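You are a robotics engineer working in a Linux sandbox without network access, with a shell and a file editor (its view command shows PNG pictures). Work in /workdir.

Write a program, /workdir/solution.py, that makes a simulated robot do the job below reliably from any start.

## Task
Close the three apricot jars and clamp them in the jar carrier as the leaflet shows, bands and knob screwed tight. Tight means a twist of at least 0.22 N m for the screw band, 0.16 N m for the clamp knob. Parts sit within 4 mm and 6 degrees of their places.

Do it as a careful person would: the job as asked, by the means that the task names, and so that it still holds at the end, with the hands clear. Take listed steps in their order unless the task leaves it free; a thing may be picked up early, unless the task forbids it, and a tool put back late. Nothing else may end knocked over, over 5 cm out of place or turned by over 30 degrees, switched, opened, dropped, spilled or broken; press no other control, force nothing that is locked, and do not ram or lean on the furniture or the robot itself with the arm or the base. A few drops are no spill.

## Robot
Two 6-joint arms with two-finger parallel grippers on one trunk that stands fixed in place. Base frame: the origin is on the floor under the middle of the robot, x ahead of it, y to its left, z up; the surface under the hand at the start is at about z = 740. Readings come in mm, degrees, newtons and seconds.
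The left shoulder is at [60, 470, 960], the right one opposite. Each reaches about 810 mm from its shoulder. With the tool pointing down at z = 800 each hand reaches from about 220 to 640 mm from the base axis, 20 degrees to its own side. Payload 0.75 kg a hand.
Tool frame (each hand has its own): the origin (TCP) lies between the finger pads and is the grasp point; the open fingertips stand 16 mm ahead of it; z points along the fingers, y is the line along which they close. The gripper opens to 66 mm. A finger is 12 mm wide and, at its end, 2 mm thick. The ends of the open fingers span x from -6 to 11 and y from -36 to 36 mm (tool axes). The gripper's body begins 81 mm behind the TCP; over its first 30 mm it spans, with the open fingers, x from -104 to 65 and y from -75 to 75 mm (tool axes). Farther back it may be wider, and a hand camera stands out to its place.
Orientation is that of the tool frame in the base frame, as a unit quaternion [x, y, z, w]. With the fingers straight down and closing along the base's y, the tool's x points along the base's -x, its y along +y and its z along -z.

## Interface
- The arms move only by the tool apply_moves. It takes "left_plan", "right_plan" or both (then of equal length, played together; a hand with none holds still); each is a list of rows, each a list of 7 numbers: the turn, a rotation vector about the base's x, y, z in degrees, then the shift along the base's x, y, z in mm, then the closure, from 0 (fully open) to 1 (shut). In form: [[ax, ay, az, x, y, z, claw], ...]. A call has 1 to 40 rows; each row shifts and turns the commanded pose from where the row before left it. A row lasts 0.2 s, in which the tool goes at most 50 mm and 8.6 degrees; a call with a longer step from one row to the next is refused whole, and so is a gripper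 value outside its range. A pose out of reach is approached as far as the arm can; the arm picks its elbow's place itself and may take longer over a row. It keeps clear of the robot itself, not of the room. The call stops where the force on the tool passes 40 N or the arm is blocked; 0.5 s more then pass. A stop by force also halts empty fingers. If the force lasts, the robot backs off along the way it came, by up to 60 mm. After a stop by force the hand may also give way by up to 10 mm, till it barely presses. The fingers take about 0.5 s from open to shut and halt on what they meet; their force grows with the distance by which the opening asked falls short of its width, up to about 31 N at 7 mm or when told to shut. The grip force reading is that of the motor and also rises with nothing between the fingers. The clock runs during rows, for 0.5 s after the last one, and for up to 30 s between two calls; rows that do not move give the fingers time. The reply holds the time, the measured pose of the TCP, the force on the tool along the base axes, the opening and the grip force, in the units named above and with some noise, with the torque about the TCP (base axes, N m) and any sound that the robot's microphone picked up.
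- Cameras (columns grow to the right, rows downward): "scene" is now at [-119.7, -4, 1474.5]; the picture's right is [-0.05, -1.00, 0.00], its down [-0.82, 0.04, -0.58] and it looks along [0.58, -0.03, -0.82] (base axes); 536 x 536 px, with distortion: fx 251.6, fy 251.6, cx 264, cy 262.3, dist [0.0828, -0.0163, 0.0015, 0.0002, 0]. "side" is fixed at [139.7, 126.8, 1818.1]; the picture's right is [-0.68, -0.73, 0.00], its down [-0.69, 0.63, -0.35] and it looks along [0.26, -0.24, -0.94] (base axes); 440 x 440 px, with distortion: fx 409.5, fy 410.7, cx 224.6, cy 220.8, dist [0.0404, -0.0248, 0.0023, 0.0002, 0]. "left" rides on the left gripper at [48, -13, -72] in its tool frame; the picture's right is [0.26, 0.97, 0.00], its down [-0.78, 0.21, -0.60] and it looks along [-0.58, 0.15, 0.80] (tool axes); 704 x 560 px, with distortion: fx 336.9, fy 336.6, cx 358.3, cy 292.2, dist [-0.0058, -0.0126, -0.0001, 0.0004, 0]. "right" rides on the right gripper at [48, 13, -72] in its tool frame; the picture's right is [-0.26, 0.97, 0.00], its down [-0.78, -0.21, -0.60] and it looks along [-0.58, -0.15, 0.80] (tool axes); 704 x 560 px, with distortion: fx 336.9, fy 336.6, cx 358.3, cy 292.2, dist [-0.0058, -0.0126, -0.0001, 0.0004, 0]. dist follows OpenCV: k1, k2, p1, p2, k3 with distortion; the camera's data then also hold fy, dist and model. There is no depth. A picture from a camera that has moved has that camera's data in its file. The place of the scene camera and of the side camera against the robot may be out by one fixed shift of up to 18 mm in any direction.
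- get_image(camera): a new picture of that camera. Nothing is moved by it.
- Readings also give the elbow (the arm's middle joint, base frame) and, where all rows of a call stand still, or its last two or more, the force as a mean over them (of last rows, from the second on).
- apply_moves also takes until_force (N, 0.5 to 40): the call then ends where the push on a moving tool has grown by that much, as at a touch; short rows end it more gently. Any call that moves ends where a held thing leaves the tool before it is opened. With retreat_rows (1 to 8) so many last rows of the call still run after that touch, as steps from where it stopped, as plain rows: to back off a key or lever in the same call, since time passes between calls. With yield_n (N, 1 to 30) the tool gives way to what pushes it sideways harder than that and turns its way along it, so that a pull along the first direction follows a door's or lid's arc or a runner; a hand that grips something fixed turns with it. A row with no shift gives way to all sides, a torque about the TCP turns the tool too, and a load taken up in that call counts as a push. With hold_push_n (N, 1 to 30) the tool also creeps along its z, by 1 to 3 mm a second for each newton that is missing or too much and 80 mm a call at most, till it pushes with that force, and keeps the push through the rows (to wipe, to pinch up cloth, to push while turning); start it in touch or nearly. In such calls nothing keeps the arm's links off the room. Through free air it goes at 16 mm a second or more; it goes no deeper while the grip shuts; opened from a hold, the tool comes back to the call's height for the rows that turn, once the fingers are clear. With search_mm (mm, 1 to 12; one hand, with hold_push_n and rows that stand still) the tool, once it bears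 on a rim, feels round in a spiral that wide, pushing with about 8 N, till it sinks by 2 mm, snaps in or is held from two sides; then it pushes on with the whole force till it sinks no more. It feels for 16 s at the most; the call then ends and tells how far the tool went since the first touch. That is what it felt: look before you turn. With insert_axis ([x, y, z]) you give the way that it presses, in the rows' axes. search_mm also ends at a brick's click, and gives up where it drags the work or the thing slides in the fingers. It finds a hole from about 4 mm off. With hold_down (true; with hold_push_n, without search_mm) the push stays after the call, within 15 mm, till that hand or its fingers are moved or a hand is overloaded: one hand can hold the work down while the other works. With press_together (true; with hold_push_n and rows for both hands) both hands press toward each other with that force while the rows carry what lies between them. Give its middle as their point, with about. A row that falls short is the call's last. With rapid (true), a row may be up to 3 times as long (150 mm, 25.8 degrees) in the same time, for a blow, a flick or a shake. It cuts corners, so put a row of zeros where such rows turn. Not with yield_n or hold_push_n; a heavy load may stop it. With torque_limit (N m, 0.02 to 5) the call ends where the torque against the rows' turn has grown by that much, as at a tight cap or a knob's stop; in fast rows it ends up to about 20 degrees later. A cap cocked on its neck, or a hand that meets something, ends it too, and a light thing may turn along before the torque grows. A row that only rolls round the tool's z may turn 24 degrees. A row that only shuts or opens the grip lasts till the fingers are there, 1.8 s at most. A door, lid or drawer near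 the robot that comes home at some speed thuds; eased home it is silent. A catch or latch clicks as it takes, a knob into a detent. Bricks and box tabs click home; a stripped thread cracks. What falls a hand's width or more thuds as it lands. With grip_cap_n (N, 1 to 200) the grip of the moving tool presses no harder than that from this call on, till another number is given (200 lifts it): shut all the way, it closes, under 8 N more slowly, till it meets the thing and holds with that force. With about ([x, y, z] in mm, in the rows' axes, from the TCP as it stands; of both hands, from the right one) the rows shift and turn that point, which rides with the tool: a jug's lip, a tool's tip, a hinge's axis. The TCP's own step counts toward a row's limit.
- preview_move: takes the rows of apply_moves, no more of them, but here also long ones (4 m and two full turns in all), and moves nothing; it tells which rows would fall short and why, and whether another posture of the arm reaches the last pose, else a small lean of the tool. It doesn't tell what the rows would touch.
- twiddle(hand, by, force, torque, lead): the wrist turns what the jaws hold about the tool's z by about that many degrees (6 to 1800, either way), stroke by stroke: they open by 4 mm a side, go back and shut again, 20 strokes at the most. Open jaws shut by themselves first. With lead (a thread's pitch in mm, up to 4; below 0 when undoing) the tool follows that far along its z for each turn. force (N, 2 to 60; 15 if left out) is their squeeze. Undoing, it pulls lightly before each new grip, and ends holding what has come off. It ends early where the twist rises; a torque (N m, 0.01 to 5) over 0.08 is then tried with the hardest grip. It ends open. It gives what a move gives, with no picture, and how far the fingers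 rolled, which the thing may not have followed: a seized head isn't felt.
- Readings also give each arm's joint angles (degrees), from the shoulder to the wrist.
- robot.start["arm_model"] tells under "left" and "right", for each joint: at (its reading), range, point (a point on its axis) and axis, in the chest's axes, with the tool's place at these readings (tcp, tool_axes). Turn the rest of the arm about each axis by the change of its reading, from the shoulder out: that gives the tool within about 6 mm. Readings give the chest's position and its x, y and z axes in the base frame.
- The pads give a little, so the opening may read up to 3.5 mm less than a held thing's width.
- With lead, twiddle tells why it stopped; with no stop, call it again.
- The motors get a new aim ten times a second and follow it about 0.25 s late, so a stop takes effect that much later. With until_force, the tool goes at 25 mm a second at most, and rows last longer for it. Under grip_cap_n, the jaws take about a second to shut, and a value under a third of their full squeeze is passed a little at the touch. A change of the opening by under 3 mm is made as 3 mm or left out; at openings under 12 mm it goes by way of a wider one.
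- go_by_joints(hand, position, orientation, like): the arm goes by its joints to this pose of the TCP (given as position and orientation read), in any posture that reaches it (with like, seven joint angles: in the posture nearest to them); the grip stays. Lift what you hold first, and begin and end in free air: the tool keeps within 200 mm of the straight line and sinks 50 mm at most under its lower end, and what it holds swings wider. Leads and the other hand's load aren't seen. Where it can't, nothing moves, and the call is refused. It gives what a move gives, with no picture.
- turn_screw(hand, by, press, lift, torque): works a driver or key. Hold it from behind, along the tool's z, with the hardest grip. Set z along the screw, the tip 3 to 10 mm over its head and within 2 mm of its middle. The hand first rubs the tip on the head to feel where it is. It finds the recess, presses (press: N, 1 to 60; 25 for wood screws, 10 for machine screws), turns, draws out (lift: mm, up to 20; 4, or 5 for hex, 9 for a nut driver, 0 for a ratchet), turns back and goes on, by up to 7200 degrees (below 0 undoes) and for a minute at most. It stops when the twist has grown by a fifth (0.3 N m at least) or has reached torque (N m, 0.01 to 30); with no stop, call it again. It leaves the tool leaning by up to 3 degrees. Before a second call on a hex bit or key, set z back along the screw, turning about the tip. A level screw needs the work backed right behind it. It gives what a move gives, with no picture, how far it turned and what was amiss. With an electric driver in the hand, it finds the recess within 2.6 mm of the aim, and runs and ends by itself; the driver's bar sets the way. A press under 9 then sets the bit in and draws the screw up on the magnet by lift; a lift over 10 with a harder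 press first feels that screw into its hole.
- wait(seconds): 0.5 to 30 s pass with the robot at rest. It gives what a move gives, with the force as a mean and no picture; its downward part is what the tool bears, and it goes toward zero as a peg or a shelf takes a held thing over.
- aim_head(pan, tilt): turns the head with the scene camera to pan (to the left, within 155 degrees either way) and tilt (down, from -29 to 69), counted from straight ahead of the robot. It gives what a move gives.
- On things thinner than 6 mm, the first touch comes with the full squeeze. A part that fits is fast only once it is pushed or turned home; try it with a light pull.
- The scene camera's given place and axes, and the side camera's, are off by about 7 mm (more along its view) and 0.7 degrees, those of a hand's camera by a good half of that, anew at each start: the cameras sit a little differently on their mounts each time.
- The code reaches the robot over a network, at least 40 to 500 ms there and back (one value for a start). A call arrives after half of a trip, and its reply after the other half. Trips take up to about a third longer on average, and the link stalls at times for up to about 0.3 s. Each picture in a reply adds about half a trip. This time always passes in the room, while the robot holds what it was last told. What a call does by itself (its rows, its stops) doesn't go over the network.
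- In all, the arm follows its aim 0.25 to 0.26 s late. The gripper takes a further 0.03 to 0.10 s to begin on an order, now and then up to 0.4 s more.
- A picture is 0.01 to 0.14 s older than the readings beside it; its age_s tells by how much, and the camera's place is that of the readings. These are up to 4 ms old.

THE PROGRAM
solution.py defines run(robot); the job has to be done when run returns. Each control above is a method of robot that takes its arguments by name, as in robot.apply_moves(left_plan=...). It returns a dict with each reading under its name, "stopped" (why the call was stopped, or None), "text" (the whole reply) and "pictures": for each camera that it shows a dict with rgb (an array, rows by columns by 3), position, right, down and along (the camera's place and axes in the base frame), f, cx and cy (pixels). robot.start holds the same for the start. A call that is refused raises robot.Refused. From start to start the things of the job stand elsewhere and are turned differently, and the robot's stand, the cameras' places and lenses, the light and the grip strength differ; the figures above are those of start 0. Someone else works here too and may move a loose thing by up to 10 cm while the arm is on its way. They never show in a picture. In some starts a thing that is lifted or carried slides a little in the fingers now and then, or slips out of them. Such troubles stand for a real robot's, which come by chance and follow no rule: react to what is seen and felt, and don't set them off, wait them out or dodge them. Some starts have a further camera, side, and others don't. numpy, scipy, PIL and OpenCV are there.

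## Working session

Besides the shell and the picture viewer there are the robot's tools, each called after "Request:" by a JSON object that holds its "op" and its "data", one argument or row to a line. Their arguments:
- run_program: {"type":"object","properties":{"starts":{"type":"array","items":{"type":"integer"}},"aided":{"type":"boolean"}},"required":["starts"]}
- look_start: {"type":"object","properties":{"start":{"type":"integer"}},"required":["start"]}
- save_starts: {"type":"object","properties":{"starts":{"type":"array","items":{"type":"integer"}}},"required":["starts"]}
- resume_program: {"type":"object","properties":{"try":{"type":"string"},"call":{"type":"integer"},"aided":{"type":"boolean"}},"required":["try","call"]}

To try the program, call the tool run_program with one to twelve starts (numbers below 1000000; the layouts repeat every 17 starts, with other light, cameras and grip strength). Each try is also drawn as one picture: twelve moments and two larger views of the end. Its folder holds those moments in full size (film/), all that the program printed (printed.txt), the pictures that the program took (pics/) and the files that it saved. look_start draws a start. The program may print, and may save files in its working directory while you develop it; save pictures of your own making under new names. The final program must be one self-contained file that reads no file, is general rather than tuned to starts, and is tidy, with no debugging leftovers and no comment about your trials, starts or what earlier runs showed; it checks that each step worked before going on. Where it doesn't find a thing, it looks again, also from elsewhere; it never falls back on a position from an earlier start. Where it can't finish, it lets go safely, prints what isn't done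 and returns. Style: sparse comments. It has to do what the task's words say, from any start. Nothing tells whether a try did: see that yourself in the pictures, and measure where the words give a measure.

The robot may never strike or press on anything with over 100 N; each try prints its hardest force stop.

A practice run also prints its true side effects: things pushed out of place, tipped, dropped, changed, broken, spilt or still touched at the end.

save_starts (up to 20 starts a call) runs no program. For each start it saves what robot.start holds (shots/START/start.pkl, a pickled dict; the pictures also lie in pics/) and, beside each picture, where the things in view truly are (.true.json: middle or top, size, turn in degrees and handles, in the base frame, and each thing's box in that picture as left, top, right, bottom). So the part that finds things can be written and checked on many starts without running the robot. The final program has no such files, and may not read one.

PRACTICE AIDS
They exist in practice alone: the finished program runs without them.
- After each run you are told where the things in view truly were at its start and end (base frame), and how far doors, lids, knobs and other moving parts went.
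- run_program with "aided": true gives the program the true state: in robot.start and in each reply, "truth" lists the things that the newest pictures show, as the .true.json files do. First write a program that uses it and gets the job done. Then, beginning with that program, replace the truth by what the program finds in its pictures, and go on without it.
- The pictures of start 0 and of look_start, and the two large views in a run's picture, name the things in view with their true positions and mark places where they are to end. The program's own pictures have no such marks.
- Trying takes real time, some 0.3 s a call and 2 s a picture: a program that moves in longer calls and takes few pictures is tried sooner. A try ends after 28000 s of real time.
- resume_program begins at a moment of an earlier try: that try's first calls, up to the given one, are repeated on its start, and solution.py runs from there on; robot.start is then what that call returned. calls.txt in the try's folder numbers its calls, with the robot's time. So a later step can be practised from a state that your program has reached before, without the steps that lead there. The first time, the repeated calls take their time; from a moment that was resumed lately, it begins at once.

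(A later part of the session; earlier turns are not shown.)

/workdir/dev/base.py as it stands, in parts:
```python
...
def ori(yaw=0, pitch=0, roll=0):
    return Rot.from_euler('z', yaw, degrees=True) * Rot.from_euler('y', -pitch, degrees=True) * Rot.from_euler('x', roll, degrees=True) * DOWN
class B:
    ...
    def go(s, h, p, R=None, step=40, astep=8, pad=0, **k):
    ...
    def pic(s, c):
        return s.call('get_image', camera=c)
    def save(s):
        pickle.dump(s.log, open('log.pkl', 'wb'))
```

View /workdir/tmp/a.png

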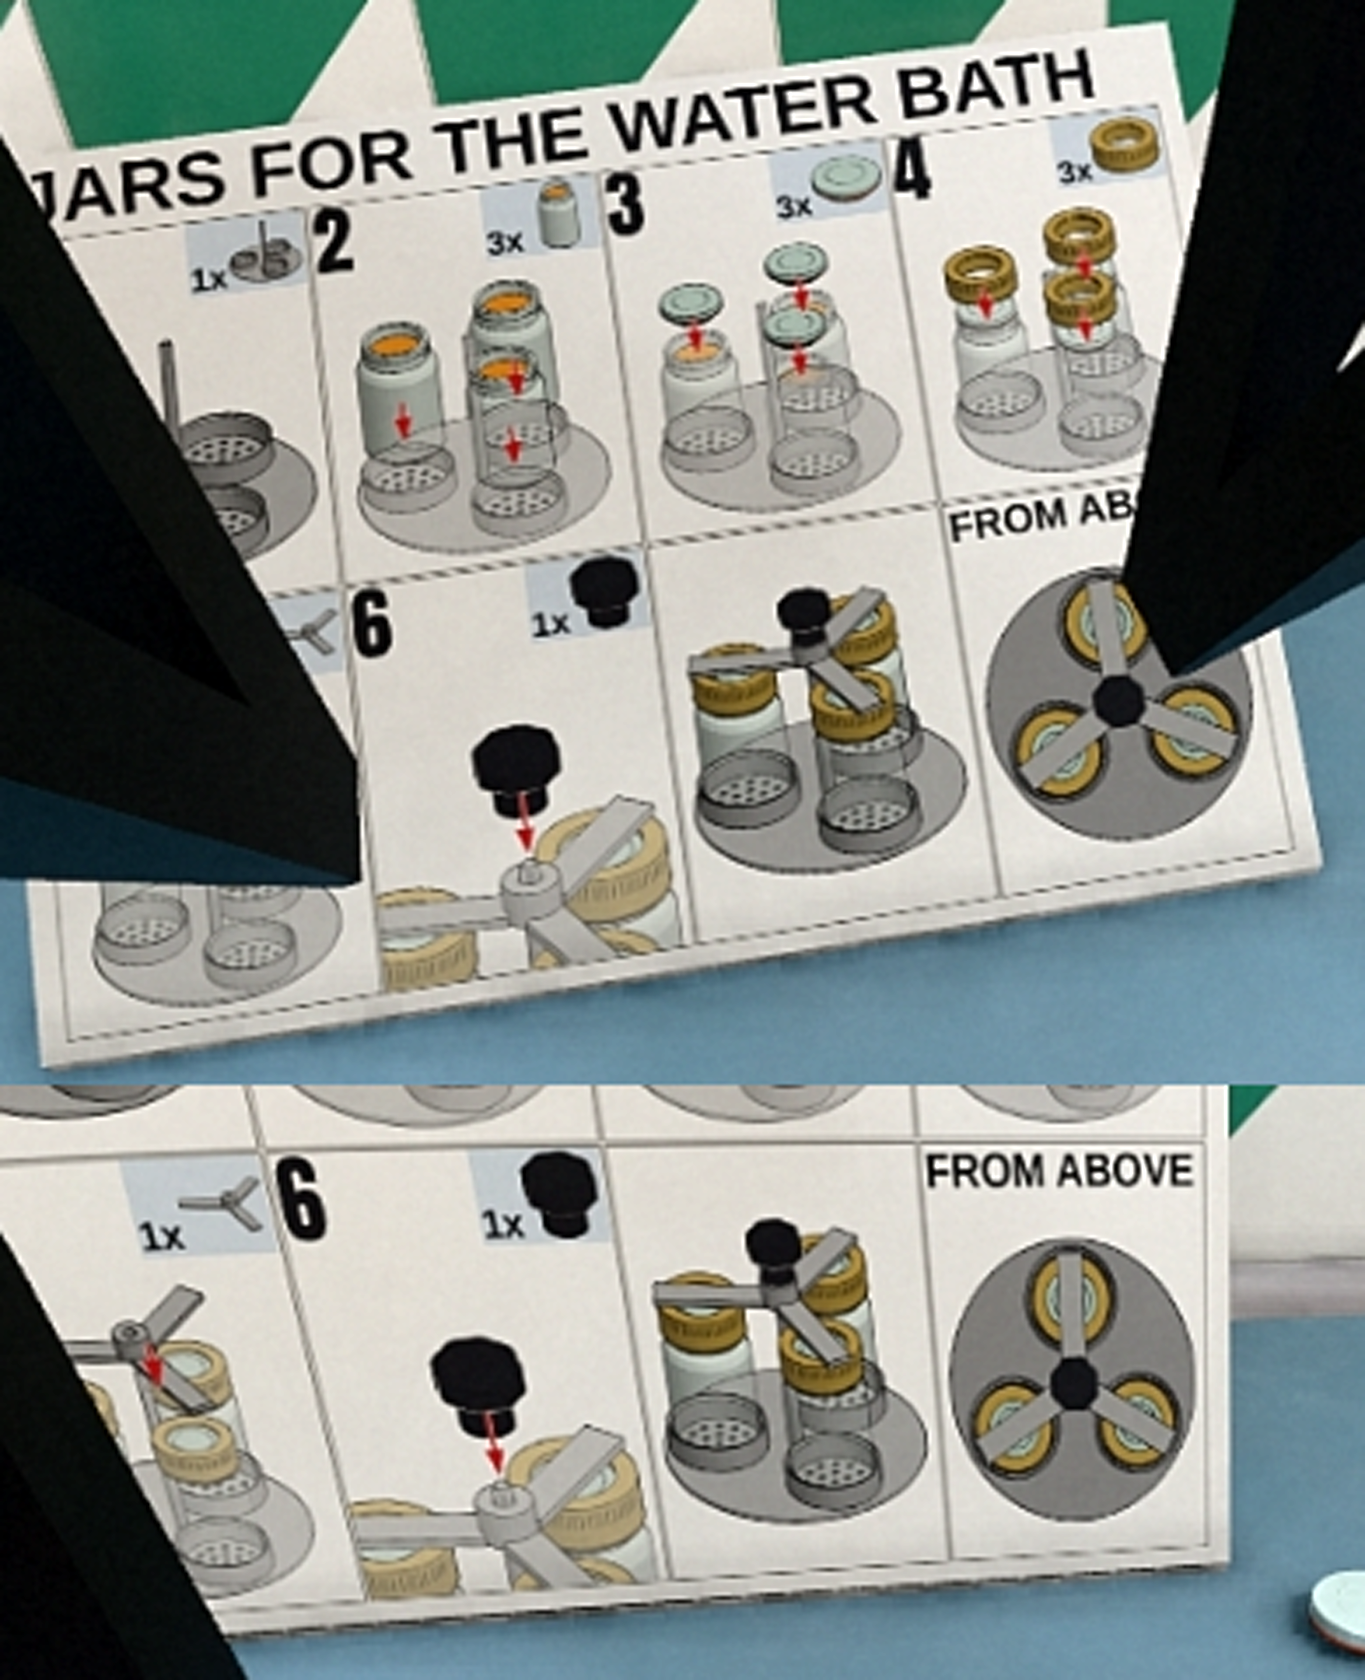

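View /workdir/tmp/b.png

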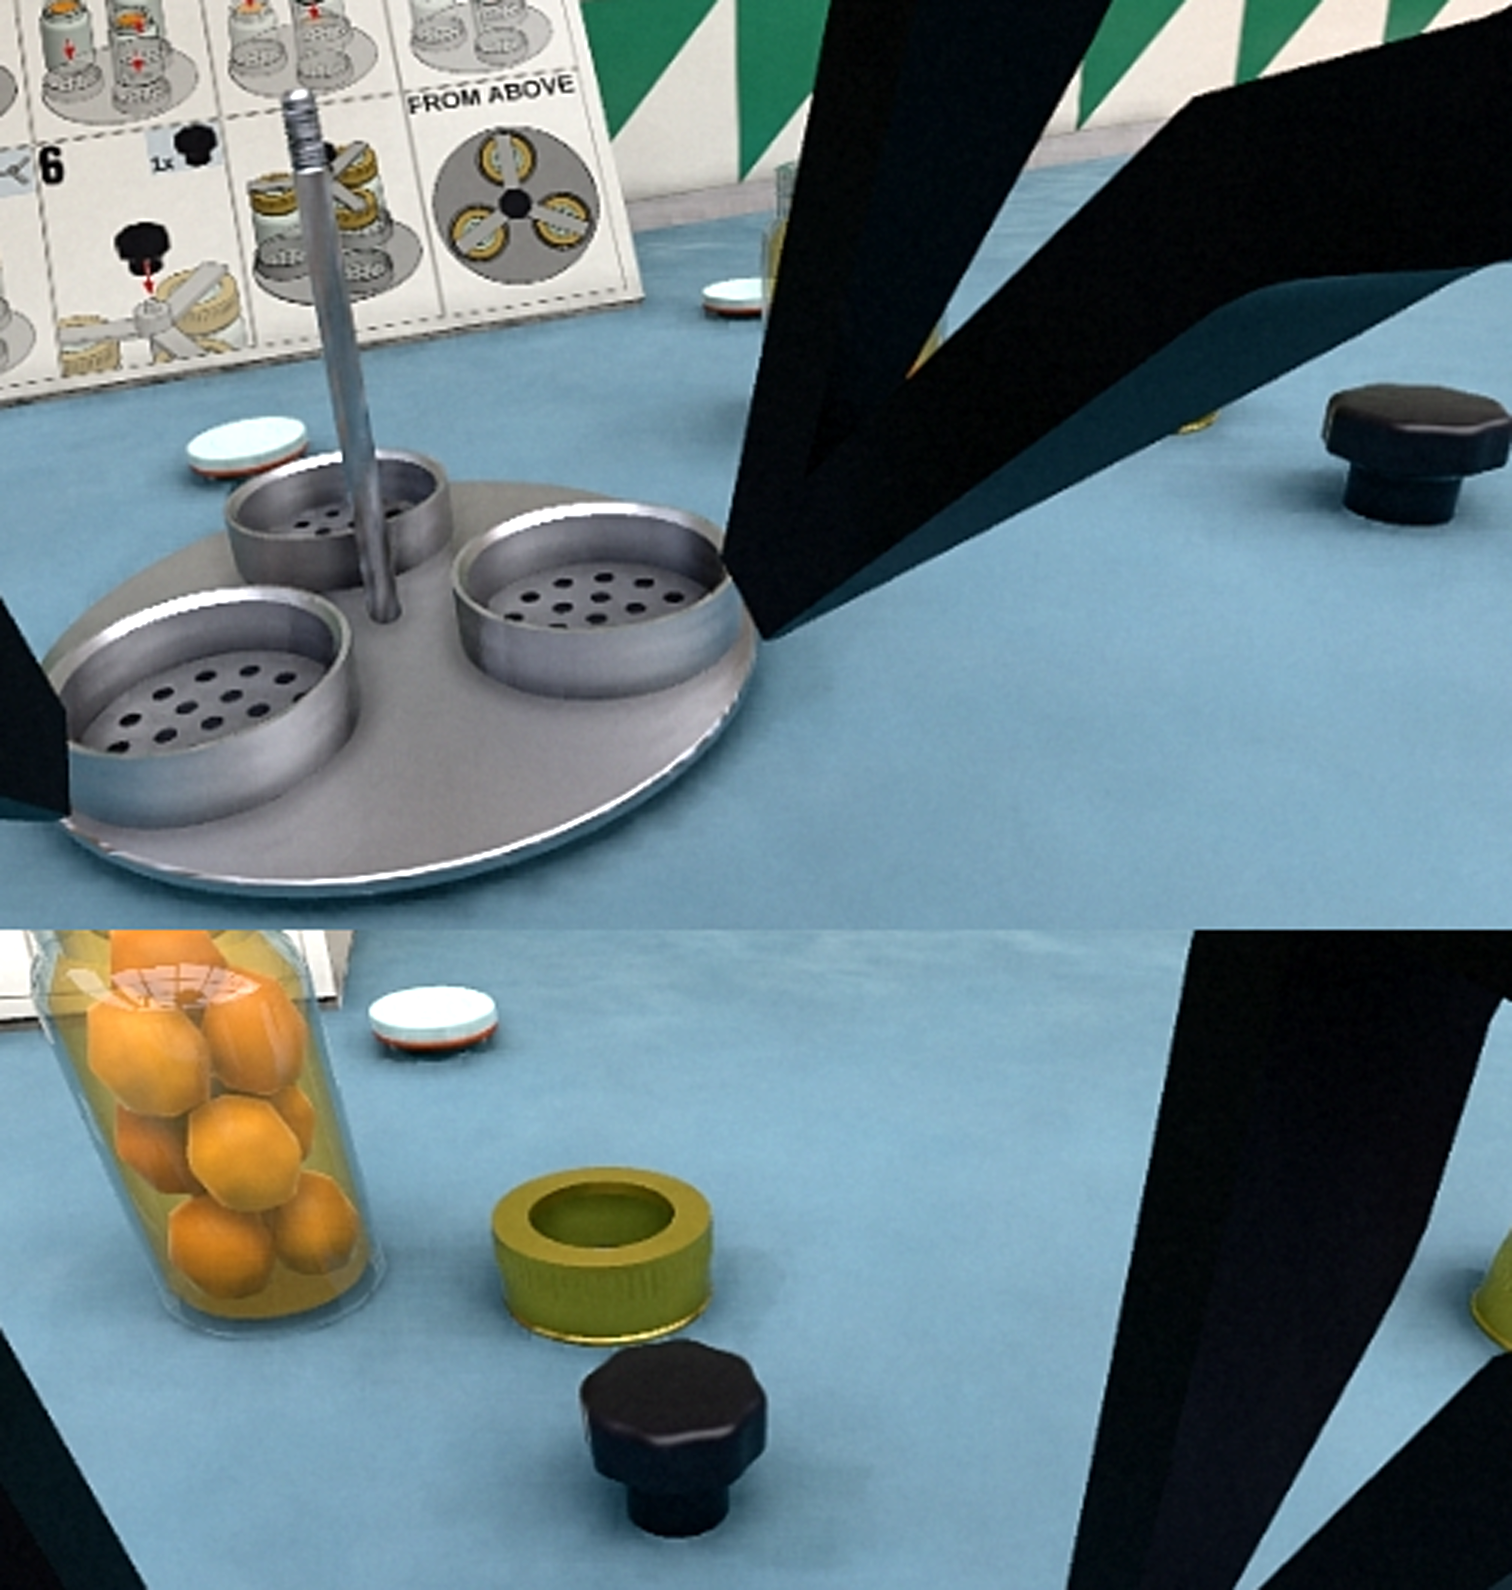

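```bash
cd /workdir; python3 -c "
import pickle
L=pickle.load(open('runs/002_start0/log.pkl','rb'))
for n,k,r in L:
    print(n,k.get('camera'),[t['name'][-4:] for t in r.get('truth',[])], r.get('taken'))
print(L[2][2]['truth'][0], {k:v for k,v in L[2][2]['pictures']['right'].items() if k!='rgb'})
print(L[3][2]['text'])
"; cat runs/002_start0/pics/003_right.json
```

```text
apply_moves None ['rier', ' jar', ' lid', ' jar', ' lid', ' jar', ' lid', 'star', 'band', 'band', 'band', 'knob'] None
apply_moves None ['rier', ' jar', ' lid', ' jar', ' lid', ' jar', ' lid', 'star', 'band', 'band', 'band', 'knob', 'flet'] None
get_image right ['rier', ' jar', ' lid', ' jar', ' lid', ' jar', ' lid', 'star', 'band', 'band', 'band', 'knob', 'flet'] 
apply_moves None ['rier', ' jar', ' lid', ' jar', ' lid', ' jar', ' lid', 'star', 'band', 'band', 'band', 'knob', 'flet'] None
get_image right ['rier', ' jar', ' lid', ' jar', ' lid', ' jar', ' lid', 'star', 'band', 'band', 'band', 'knob', 'flet'] 
apply_moves None ['rier', ' jar', ' lid', ' jar', ' lid', ' jar', ' lid', 'star', 'band', 'band', 'band', 'knob', 'flet'] None
get_image right ['rier', ' jar', ' lid', ' jar', ' lid', ' jar', ' lid', 'star', 'band', 'band', 'band', 'knob', 'flet'] 
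apply_moves None ['rier', ' jar', ' lid', ' jar', ' lid', ' jar', ' lid', 'star', 'band', 'band', 'band', 'knob', 'flet'] None
get_image right ['rier', ' jar', ' lid', ' jar', ' lid', ' jar', ' lid', 'star', 'band', 'band', 'band', 'knob', 'flet'] 
apply_moves None ['rier', ' jar', ' lid', ' jar', ' lid', ' jar', ' lid', 'star', 'band', 'band', 'band', 'knob', 'flet'] None
get_image right ['rier', ' jar', ' lid', ' jar', ' lid', ' jar', ' lid', 'star', 'band', 'band', 'band', 'knob', 'flet'] 
apply_moves None ['rier', ' jar', ' lid', ' jar', ' lid', ' jar', ' lid', 'star', 'band', 'band', 'band', 'knob', 'flet'] None
get_image right ['rier', ' jar', ' lid', ' jar', ' lid', ' jar', ' lid', 'star', 'band', 'band', 'band', 'knob'] 
apply_moves None ['rier', ' jar', ' lid', ' jar', ' lid', ' jar', ' lid', 'star', 'band', 'band', 'band', 'knob'] None
get_image right ['rier', ' jar', ' lid', ' jar', ' lid', ' jar', ' lid', 'star', 'band', 'band', 'band', 'knob'] 
apply_moves None ['rier', ' jar', ' lid', ' jar', ' lid', ' jar', ' lid', 'star', 'band', 'band', 'band', 'knob'] None
get_image right ['rier', ' jar', ' lid', ' jar', ' lid', ' jar', ' lid', 'star', 'band', 'band', 'band', 'knob'] 
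apply_moves None ['rier', ' jar', ' lid', ' jar', ' lid', ' jar', ' lid', 'star', 'band', 'band', 'band', 'knob'] None
apply_moves None ['rier', ' jar', ' lid', ' jar', ' lid', ' jar', ' lid', 'star', 'band', 'band', 'band', 'knob'] None
apply_moves None ['rier', ' jar', ' lid', ' jar', ' lid', ' jar', ' lid', 'star', 'band', 'band', 'band', 'knob'] None
get_image right ['rier', ' jar', ' lid', ' jar', ' lid', ' jar', ' lid', 'star', 'band', 'band', 'band', 'knob'] 
apply_moves None ['rier', ' jar', ' lid', ' jar', ' lid', ' jar', ' lid', 'star', 'band', 'band', 'band', 'knob'] None
get_image right ['rier', ' jar', ' lid', ' jar', ' lid', ' jar', ' lid', 'star', 'band', 'band', 'band', 'knob'] 
apply_moves None ['rier', ' jar', ' lid', ' jar', ' lid', ' jar', ' lid', 'star', 'band', 'band', 'band', 'knob'] None
get_image right ['rier', ' jar', ' lid', ' jar', ' lid', ' jar', ' lid', 'star', 'band', 'band', 'band', 'knob'] 
apply_moves None ['rier', ' jar', ' lid', ' jar', ' lid', ' jar', ' lid', 'star', 'band', 'band', 'band', 'knob'] None
get_image left ['rier', ' jar', ' lid', ' jar', ' lid', ' jar', ' lid', 'star', 'band', 'band', 'band', 'knob'] 
apply_moves None ['rier', ' jar', ' lid', ' jar', ' lid', ' jar', ' lid', 'star', 'band', 'band', 'band', 'knob'] None
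apply_moves None ['rier', ' jar', ' lid', ' jar', ' lid', ' jar', ' lid', 'star', 'band', 'band', 'band', 'knob'] None
get_image left ['rier', ' jar', ' lid', ' jar', ' lid', ' jar', ' lid', 'star', 'band', 'band', 'band', 'knob'] 
get_image scene ['rier', ' jar', ' lid', ' jar', ' lid', ' jar', ' lid', 'star', 'band', 'band', 'band', 'knob'] 
get_image side ['rier', ' jar', ' lid', ' jar', ' lid', ' jar', ' lid', 'star', 'band', 'band', 'band', 'knob'] 
{'name': 'jar carrier', 'centre': [488.0, -92.0, 806.0], 'size': [176.0, 176.0, 132.0], 'yaw': -84.0, 'tilt': 0, 'foot_top_z': [740.0, 872.0]} {'position': array([ 428.1,  -89.3, 1048.1]), 'right': array([0.2372, 0.9681, 0.0797]), 'down': array([ 0.5248, -0.1967,  0.8281]), 'along': array([ 0.8175, -0.1547, -0.5549]), 'f': 336.9, 'cx': 358.3, 'cy': 292.2, 'fy': 336.6, 'dist': array([-0.0058, -0.0126, -0.0001,  0.0004,  0.    ]), 'model': 'radial', 'age_s': 0.092}
time_s: 6.8
left_position: [382.2, 298.5, 1003.0]
left_orientation: [-0.002, 1.0, -0.004, -0.004]
left_contact_force: [9.0, -4.7, 1.0]
left_moment: [-0.05, -0.23, 0.02]
left_gripper_width: 66.1
left_grasp_force: 0.1
left_joint angles: [27.7, 2.2, 0.0, 98.3, 0.6, 79.7, 27.7]
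left_elbow: [122.9, 437.1, 1257.1]
right_position: [565.6, -81.2, 999.5]
right_orientation: [-0.042, 0.972, 0.012, 0.229]
right_contact_force: [-9.2, -8.9, -1.9]
right_moment: [0.19, -0.08, 0.06]
right_gripper_width: 66.1
right_grasp_force: 0.0
right_joint angles: [42.4, 54.5, 0.0, 17.5, -15.5, 86.3, 35.3]
right_elbow: [266.0, -282.1, 1085.8]
right hand out of reach, approached as far as the arm can: row 2 (row 2: the arm is stretched; short by 6.0 mm and 1.0 degrees)
right joints allow a turn about the tool's z of: [140.0, -210.0]
chest position: [0.1, 0.0, 960.1]
chest axes: [[1.0, 0.0, 0.0], [0.0, 1.0, 0.0], [0.0, 0.0, 1.0]]
head pan, tilt: [-2.6, 54.8]
{"position": [428.1, -89.3, 1048.1], "right": [0.2372, 0.9681, 0.0797], "down": [0.5248, -0.1967, 0.8281], "along": [0.8175, -0.1547, -0.5549], "f": 336.9, "cx": 358.3, "cy": 292.2, "fy": 336.6, "dist": [-0.0058, -0.0126, -0.0001, 0.0004, 0], "model": "radial", "age_s": 0.092}
```

```bash
cd /workdir; python3 -c "
import pickle,numpy as np
from scipy.spatial.transform import Rotation as Rot
np.set_printoptions(precision=3,suppress=True,linewidth=200)
for i in (0,1,5):
  s=pickle.load(open(f'shots/{i}/start.pkl','rb'))
  for h in ('left','right'):
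    m=s['arm_model'][h]
    P=np.array(m['point']);A=np.array(m['axis']);q=np.array(m['at']);t=np.array(m['tcp']);T=np.array(m['tool_axes']).T
    for j in range(6,-1,-1):
        if j==2: continue
    # undo from shoulder out
    P=P.copy();A=A.copy()
    for j in range(7):
        if j==2: continue
        R=Rot.from_rotvec(-A[j]/np.linalg.norm(A[j])*np.radians(q[j])).as_matrix()
        P[j+1:]=(P[j+1:]-P[j])@R.T+P[j];A[j+1:]=A[j+1:]@R.T;t=R@(t-P[j])+P[j];T=R@T
    print(h);print(np.hstack([P,A]));print(t,T.T.ravel())
    p=s['pictures'][h];R=Rot.from_quat(s[h+'_orientation']).as_matrix()
    print('cam',R.T@(p['position']-s[h+'_position']),R.T@p['right'],R.T@p['down'],R.T@p['along'])
"
```

```text
left
[[ 60.    470.    -48.      0.      0.     -1.   ]
 [ 60.    470.      0.      0.      1.      0.   ]
 [ 60.    470.      0.      0.      0.      0.   ]
 [119.479 470.013 300.019   0.      1.      0.   ]
 [119.547 469.966 500.004   0.      0.     -1.   ]
 [119.482 469.984 600.027   0.      1.      0.   ]
 [119.473 470.013 704.745   0.      0.     -1.   ]]
[119.447 469.968 799.76 ] [ 1.    -0.001  0.001  0.001  1.     0.    -0.001 -0.     1.   ]
cam [ 48.217 -12.18  -71.496] [ 0.256  0.967 -0.   ] [-0.776  0.205 -0.597] [-0.577  0.153  0.803]
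right
[[  60.    -470.     -48.       0.       0.       1.   ]
 [  60.    -470.       0.       0.       1.       0.   ]
 [  60.    -470.       0.       0.       0.       0.   ]
 [ 119.6   -470.03   300.       0.       1.       0.   ]
 [ 119.599 -469.988  499.995   -0.      -0.       1.   ]
 [ 119.61  -469.993  599.929    0.       1.      -0.   ]
 [ 119.576 -470.005  704.64     0.      -0.       1.   ]]
[ 119.484 -470.039  799.65 ] [ 1.     0.001  0.001 -0.001  1.    -0.    -0.001 -0.     1.   ]
cam [ 48.605  12.502 -73.277] [-0.257  0.966 -0.001] [-0.775 -0.207 -0.597] [-0.577 -0.153  0.802]
left
[[ 60.    470.    -48.      0.      0.     -1.   ]
 [ 60.    470.      0.      0.      1.      0.   ]
 [ 60.    470.      0.      0.      0.      0.   ]
 [119.591 470.026 299.994   0.      1.     -0.   ]
 [119.618 469.965 499.984  -0.      0.     -1.   ]
 [119.631 469.934 599.978   0.      1.     -0.   ]
 [119.657 469.954 704.693  -0.     -0.     -1.   ]]
[119.563 470.012 799.707] [ 1.    -0.001  0.001  0.001  1.    -0.    -0.001  0.     1.   ]
cam [ 48.765 -13.33  -71.78 ] [ 0.255  0.967 -0.   ] [-0.775  0.205 -0.597] [-0.577  0.153  0.802]
right
[[  60.    -470.     -48.       0.       0.       1.   ]
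 [  60.    -470.       0.      -0.       1.       0.   ]
 [  60.    -470.       0.       0.       0.       0.   ]
 [ 119.552 -469.972  300.016   -0.       1.       0.   ]
 [ 119.61  -470.02   499.997   -0.      -0.       1.   ]
 [ 119.536 -470.012  600.019   -0.       1.       0.   ]
 [ 119.592 -470.005  704.833   -0.      -0.       1.   ]]
[ 119.441 -469.968  799.843] [ 1.     0.001  0.001 -0.001  1.     0.    -0.001 -0.     1.   ]
cam [ 47.81   12.802 -73.477] [-0.258  0.966  0.001] [-0.776 -0.206 -0.596] [-0.576 -0.154  0.803]
left
[[ 60.    470.    -48.      0.      0.     -1.   ]
 [ 60.    470.      0.      0.      1.      0.   ]
 [ 60.    470.      0.      0.      0.      0.   ]
 [119.562 470.047 300.04    0.      1.      0.   ]
 [119.57  469.969 500.068  -0.     -0.     -1.   ]
 [119.622 469.998 600.059   0.      1.     -0.   ]
 [119.618 470.035 704.768  -0.      0.     -1.   ]]
[119.579 470.04  799.777] [ 1.    -0.001  0.001  0.001  1.    -0.    -0.001 -0.     1.   ]
cam [ 48.926 -12.717 -72.014] [ 0.257  0.967 -0.003] [-0.778  0.204 -0.595] [-0.574  0.155  0.804]
right
[[  60.    -470.     -48.1      0.       0.       1.   ]
 [  60.    -470.       0.       0.       1.       0.   ]
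 [  60.    -470.       0.       0.       0.       0.   ]
 [ 119.526 -470.042  300.019    0.       1.       0.   ]
 [ 119.483 -470.033  500.067   -0.       0.       1.   ]
 [ 119.511 -469.98   599.99     0.       1.       0.   ]
 [ 119.464 -470.024  704.705   -0.      -0.       1.   ]]
[ 119.407 -470.056  799.72 ] [ 1.     0.001  0.001 -0.001  1.     0.    -0.001 -0.     1.   ]
cam [ 48.182  12.464 -73.202] [-0.256  0.967 -0.001] [-0.777 -0.207 -0.594] [-0.575 -0.151  0.804]
```

```bash
cd /workdir; cat > dev/vis.py <<'E'
import numpy as np, cv2, json, pickle
from scipy.spatial.transform import Rotation as Rot
from scipy.optimize import least_squares
np.set_printoptions(precision=2, suppress=True, linewidth=200)
class Cam:
    def __init__(s,p,rgb=None):
        s.rgb=p.get('rgb',rgb); s.p=np.array(p['position'],float)
        M=np.array([p['right'],p['down'],p['along']],float).T
        U,_,V=np.linalg.svd(M); s.R=U@V
        s.K=np.array([[p['f'],0,p['cx']],[0,p.get('fy',p['f']),p['cy']],[0,0,1.]]); s.d=np.array(p.get('dist',[0]*5),float)
    def proj(s,X,R=None,p=None):
        R=s.R if R is None else R; p=s.p if p is None else p
        c=(np.asarray(X,float)-p)@R; x=c[...,0]/c[...,2]; y=c[...,1]/c[...,2]
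        r=x*x+y*y; k1,k2,p1,p2,k3=s.d; g=1+r*(k1+r*(k2+r*k3))
        return np.stack([s.K[0,0]*(x*g+2*p1*x*y+p2*(r+2*x*x))+s.K[0,2],s.K[1,1]*(y*g+p1*(r+2*y*y)+2*p2*x*y)+s.K[1,2]],-1)
    def ray(s,uv):
        n=cv2.undistortPoints(np.asarray(uv,float).reshape(-1,1,2),s.K,s.d).reshape(-1,2)
        return np.c_[n,np.ones(len(n))]@s.R.T
    def plane(s,uv,z):
        d=s.ray(uv); return s.p+d*((z-s.p[2])/d[:,2])[:,None]
def load(f):
    f=f.replace('.png','')
    return Cam(json.load(open(f+'.json')),cv2.imread(f+'.png')[...,::-1].copy())
def circ(c,r,n=60):
    a=np.linspace(0,2*np.pi,n,endpoint=False); return np.array(c,float)+np.c_[r*np.cos(a),r*np.sin(a),0*a]
E
cat > dev/t1.py <<'E'
import sys; sys.path.insert(0,'dev')
from vis import *
import glob
T=json.load(open('shots/0/pics/000_scene.true.json'))['things']
ims=[]
for n in ['000_left','000_right','015_right','018_right','025_right','036_left']:
    c=load('runs/002_start0/pics/'+n); im=c.rgb[...,::-1].copy()
    for t in T:
        for z in t['foot_top_z']:
            X=circ([*t['centre'][:2],z],t['size'][0]/2 if z<860 else 4)
            if ((X-c.p)@c.R[:,2]).min()<30: continue
            if np.abs(((X-c.p)@c.R)[:,:2]/((X-c.p)@c.R)[:,2:]).max()>1.5: continue
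            cv2.polylines(im,[(c.proj(X)*16).astype(np.int32)],True,(0,0,255),1,cv2.LINE_AA,4)
    ims.append(im[::-1,::-1])
cv2.imwrite('tmp/a.png',np.vstack([np.hstack(ims[:3]),np.hstack(ims[3:])]))
E
python3 dev/t1.py
```

```text
(no output)
```

View /workdir/tmp/a.png

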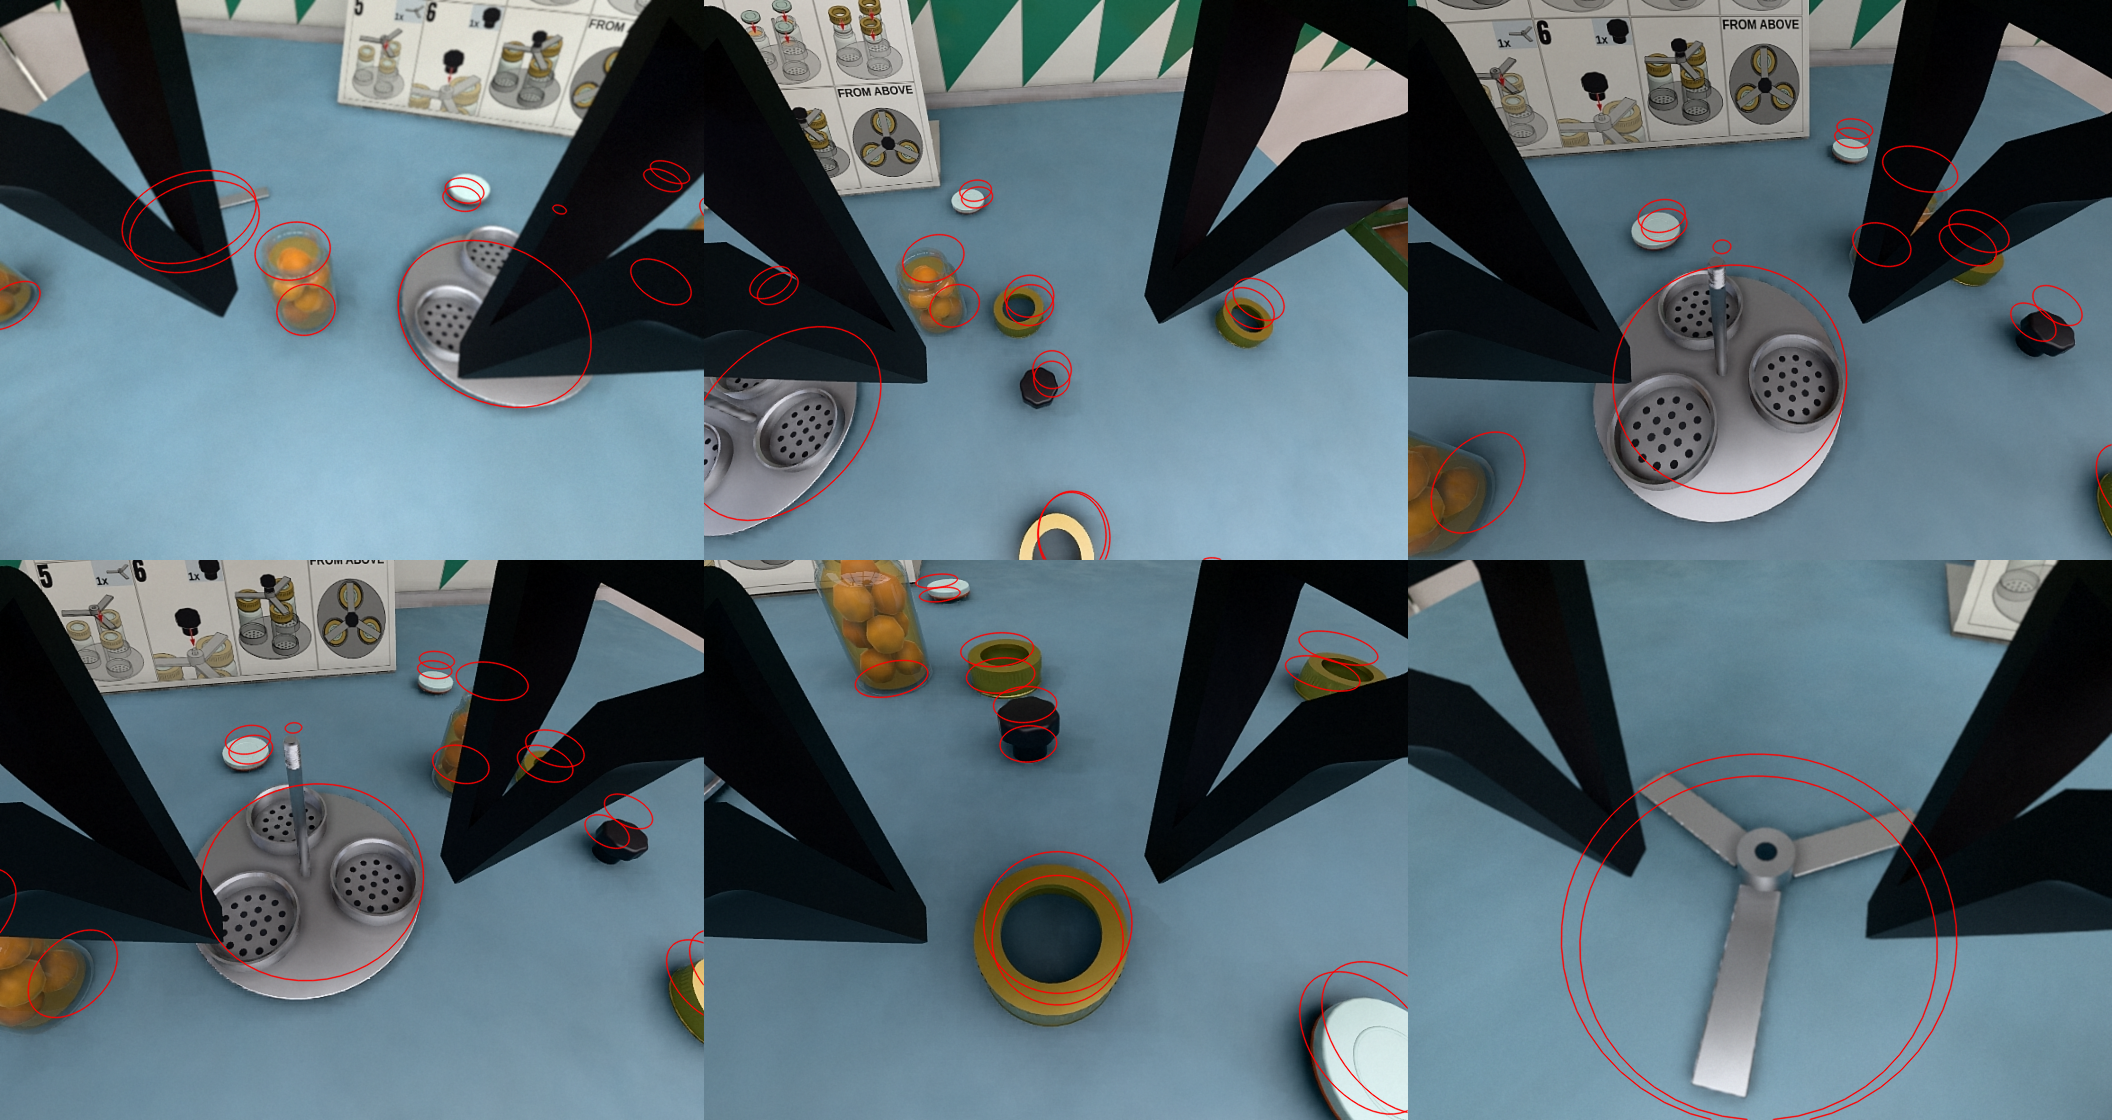

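```bash
cd /workdir; cat > dev/t2.py <<'E'
import sys; sys.path.insert(0,'dev')
from vis import *
def dots(rgb):
    g=cv2.GaussianBlur(rgb.astype(np.float32).mean(2),(0,0),0.7)
    cl=cv2.morphologyEx(g,cv2.MORPH_CLOSE,cv2.getStructuringElement(cv2.MORPH_ELLIPSE,(17,17)))
    d=(cl-g)/(cl+8)
    n,lab,st,ce=cv2.connectedComponentsWithStats((d>0.35).astype(np.uint8))
    out=[]
    for i in range(1,n):
        x,y,w,h,a=st[i]
        if a<4 or a>250 or a<0.45*w*h or max(w,h)>3*min(w,h): continue
        m=lab[y:y+h,x:x+w]==i; ww=(d[y:y+h,x:x+w]-0.3)*m; yy,xx=np.mgrid[y:y+h,x:x+w]
        out.append([(xx*ww).sum()/ww.sum(),(yy*ww).sum()/ww.sum(),a])
    return np.array(out)
if __name__=='__main__':
    c=load('runs/002_start0/pics/015_right')
    D=dots(c.rgb); X=c.plane(D[:,:2],746)
    k=np.linalg.norm(X[:,:2]-[478,-85],axis=1)<85
    print(np.c_[X[k,:2],D[k]])
    # rectified
    xs,ys=np.meshgrid(np.arange(-100,100,.2),np.arange(-100,100,.2),indexing='ij')
    uv=c.proj(np.stack([475-xs,-85-ys,746+0*xs],-1)).astype(np.float32)
    cv2.imwrite('tmp/a.png',cv2.remap(c.rgb[...,::-1],uv[...,0],uv[...,1],cv2.INTER_CUBIC))
E
python3 dev/t2.py
```

```text
[[ 427.55  -30.86  454.86   93.17   60.  ]
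 [ 425.82  -41.5   437.43   94.99   60.  ]
 [ 434.27  -22.54  469.2   101.19   57.  ]
 [ 429.53  -51.51  422.41  105.9    57.  ]
 [ 436.85  -35.11  449.57  111.1    53.  ]
 [ 437.81  -45.45  433.64  117.16   52.  ]
 [ 444.23  -18.73  476.34  116.39   53.  ]
 [ 437.71  -58.27  413.98  122.43   49.  ]
 [ 445.23  -29.13  460.17  122.4    50.  ]
 [ 446.13  -39.5   444.34  128.17   48.  ]
 [ 447.1   -49.74  429.01  133.89   44.  ]
 [ 454.63  -20.56  474.49  133.9    50.  ]
 [ 442.4   -69.21  398.85  134.44    6.  ]
 [ 454.48  -33.42  454.89  138.81   45.  ]
 [ 448.09  -59.97  414.    139.54   46.  ]
 [ 455.38  -43.62  439.77  144.22   42.  ]
 [ 436.35 -122.4   320.4   146.41   44.  ]
 [ 434.52 -132.74  305.26  147.71   48.  ]
 [ 463.89  -14.66  484.25  145.82   11.  ]
 [ 462.78  -27.37  465.04  149.06   41.  ]
 [ 442.95 -114.24  334.65  153.03   42.  ]
 [ 457.9   -56.16  421.84  152.83   43.  ]
 [ 438.24 -142.35  294.14  156.87   41.  ]
 [ 466.36  -37.32  450.83  158.1    42.  ]
 [ 464.55  -47.92  435.11  159.44   42.  ]
 [ 445.45 -126.44  319.08  161.25   38.  ]
 [ 446.4  -136.4   306.17  166.25   39.  ]
 [ 452.71 -110.46  343.87  165.64   41.  ]
 [ 446.2  -148.84  289.69  170.49   37.  ]
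 [ 453.63 -120.5   330.69  170.56   34.  ]
 [ 454.49 -130.51  317.77  175.32   35.  ]
 [ 455.55 -140.34  305.4   180.18   35.  ]
 [ 462.99 -112.12  345.64  180.35   33.  ]
 [ 462.8  -124.42  329.37  184.33   34.  ]
 [ 456.45 -150.19  293.15  184.76   35.  ]
 [ 477.66  -79.46  394.11  188.62   19.  ]
 [ 463.54 -134.44  316.69  188.69   34.  ]
 [ 470.93 -118.5   340.33  192.92   34.  ]
 [ 465.99 -146.43  302.54  195.8    31.  ]
 [ 472.71 -138.42  315.66  201.63   34.  ]
 [ 474.5  -128.12  329.41  200.56   32.  ]
 [ 509.71  -50.7   438.97  219.15    6.  ]
 [ 516.31  -60.5   427.45  229.61   47.  ]
 [ 518.95  -72.95  412.29  236.06   27.  ]
 [ 519.71  -82.34  400.84  239.5    22.  ]
 [ 526.27  -56.75  433.87  239.58   32.  ]
 [ 518.98  -96.48  383.41  242.58   20.  ]
 [ 527.07  -66.95  421.33  243.22   27.  ]
 [ 527.92  -77.08  409.08  246.84   25.  ]
 [ 521.14 -104.39  374.49  246.99    4.  ]
 [ 536.36  -58.55  433.25  250.77   24.  ]
 [ 535.92  -71.14  417.87  253.6    24.  ]
 [ 529.07  -98.11  384.08  253.57   11.  ]
 [ 536.74  -81.12  406.06  257.     24.  ]
 [ 544.1   -65.15  426.53  260.35   23.  ]
 [ 545.98  -85.33  403.07  267.19   33.  ]
 [ 547.46  -74.89  415.58  266.08   26.  ]
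 [ 562.62  -91.01  400.1   284.11   33.  ]]
```

View /workdir/tmp/a.png

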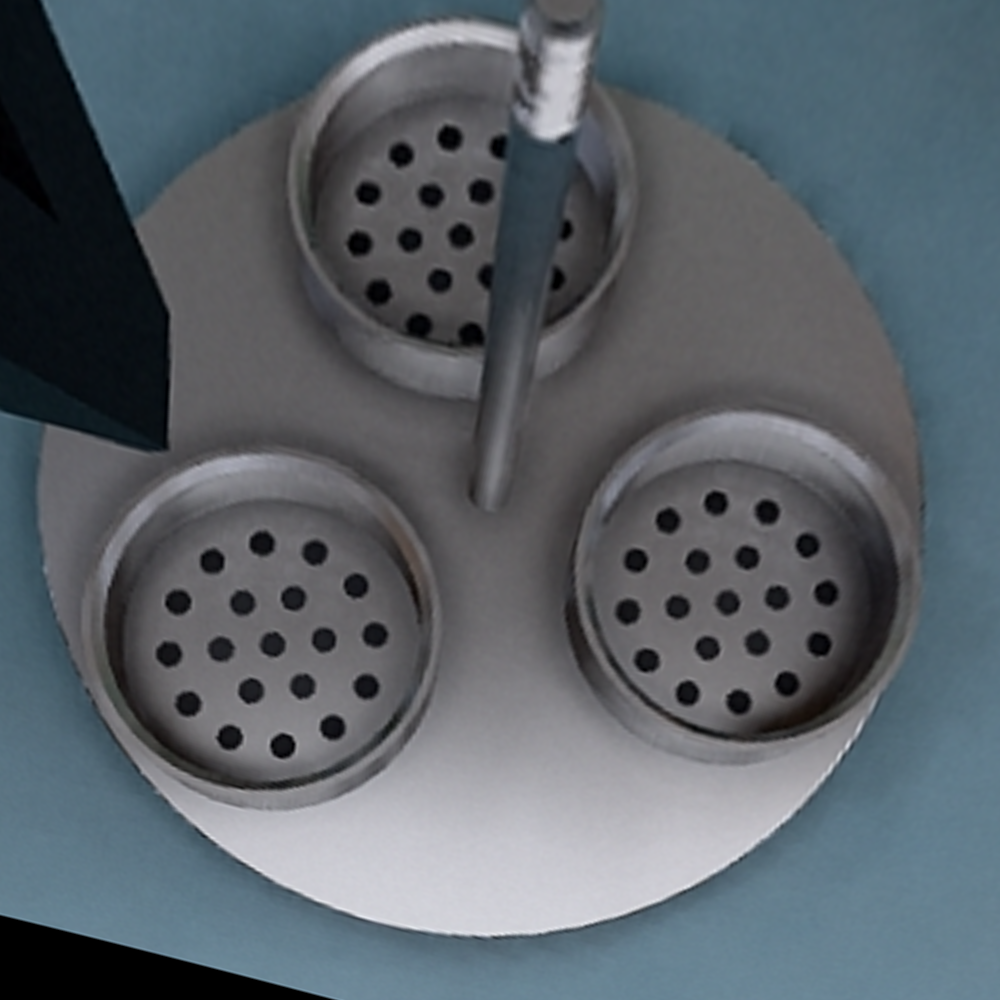

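```bash
cd /workdir; cat >> dev/base.py <<'E'
SH = {'left': np.array([60., 470, 960]), 'right': np.array([60., -470, 960])}
def az(h, p):
    d = np.array(p[:2]) - SH[h][:2]; return np.degrees(np.arctan2(d[1], d[0]))
def wrist_dist(h, p, R):
    return np.linalg.norm(np.array(p) - 199.8 * R.as_matrix()[:, 2] - SH[h])
E
cat dev/base.py > solution.py; cat >> solution.py <<'E'
def run(robot):
    b = B(robot)
    C = np.array([t for t in robot.start['truth'] if t['name'] == 'jar carrier'][0]['centre'], float); C[2] = 746
    rng = np.random.default_rng(1)
    park = {'left': [300, 420, 1020], 'right': [300, -420, 1020]}
    for h in park: b.go(h, park[h], ori(0))
    for h in ('right', 'left'):
        n = 0
        while n < 22:
            a = az(h, C)
            R = ori(a + rng.uniform(-15, 15), rng.uniform(-25, 20), rng.uniform(-12, 12)) * Rot.from_euler('z', rng.uniform(-90, 90), degrees=True)
            M = R.as_matrix()
            look = M @ np.array([-.58 + rng.uniform(0, .45), rng.uniform(-.1, .1), .8]); look /= np.linalg.norm(look)
            p = C - look * rng.uniform(240, 330) - M @ [48, 0, -72]
            if p[2] < 915 or p[0] < 220 or wrist_dist(h, p, R) > 590 or look[2] > -0.65: continue
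            b.go(h, p, R, pad=2); b.pic(h); n += 1
        b.go(h, park[h], ori(0))
    b.pic('scene')
    b.save()
E
```

```text
(no output)
```

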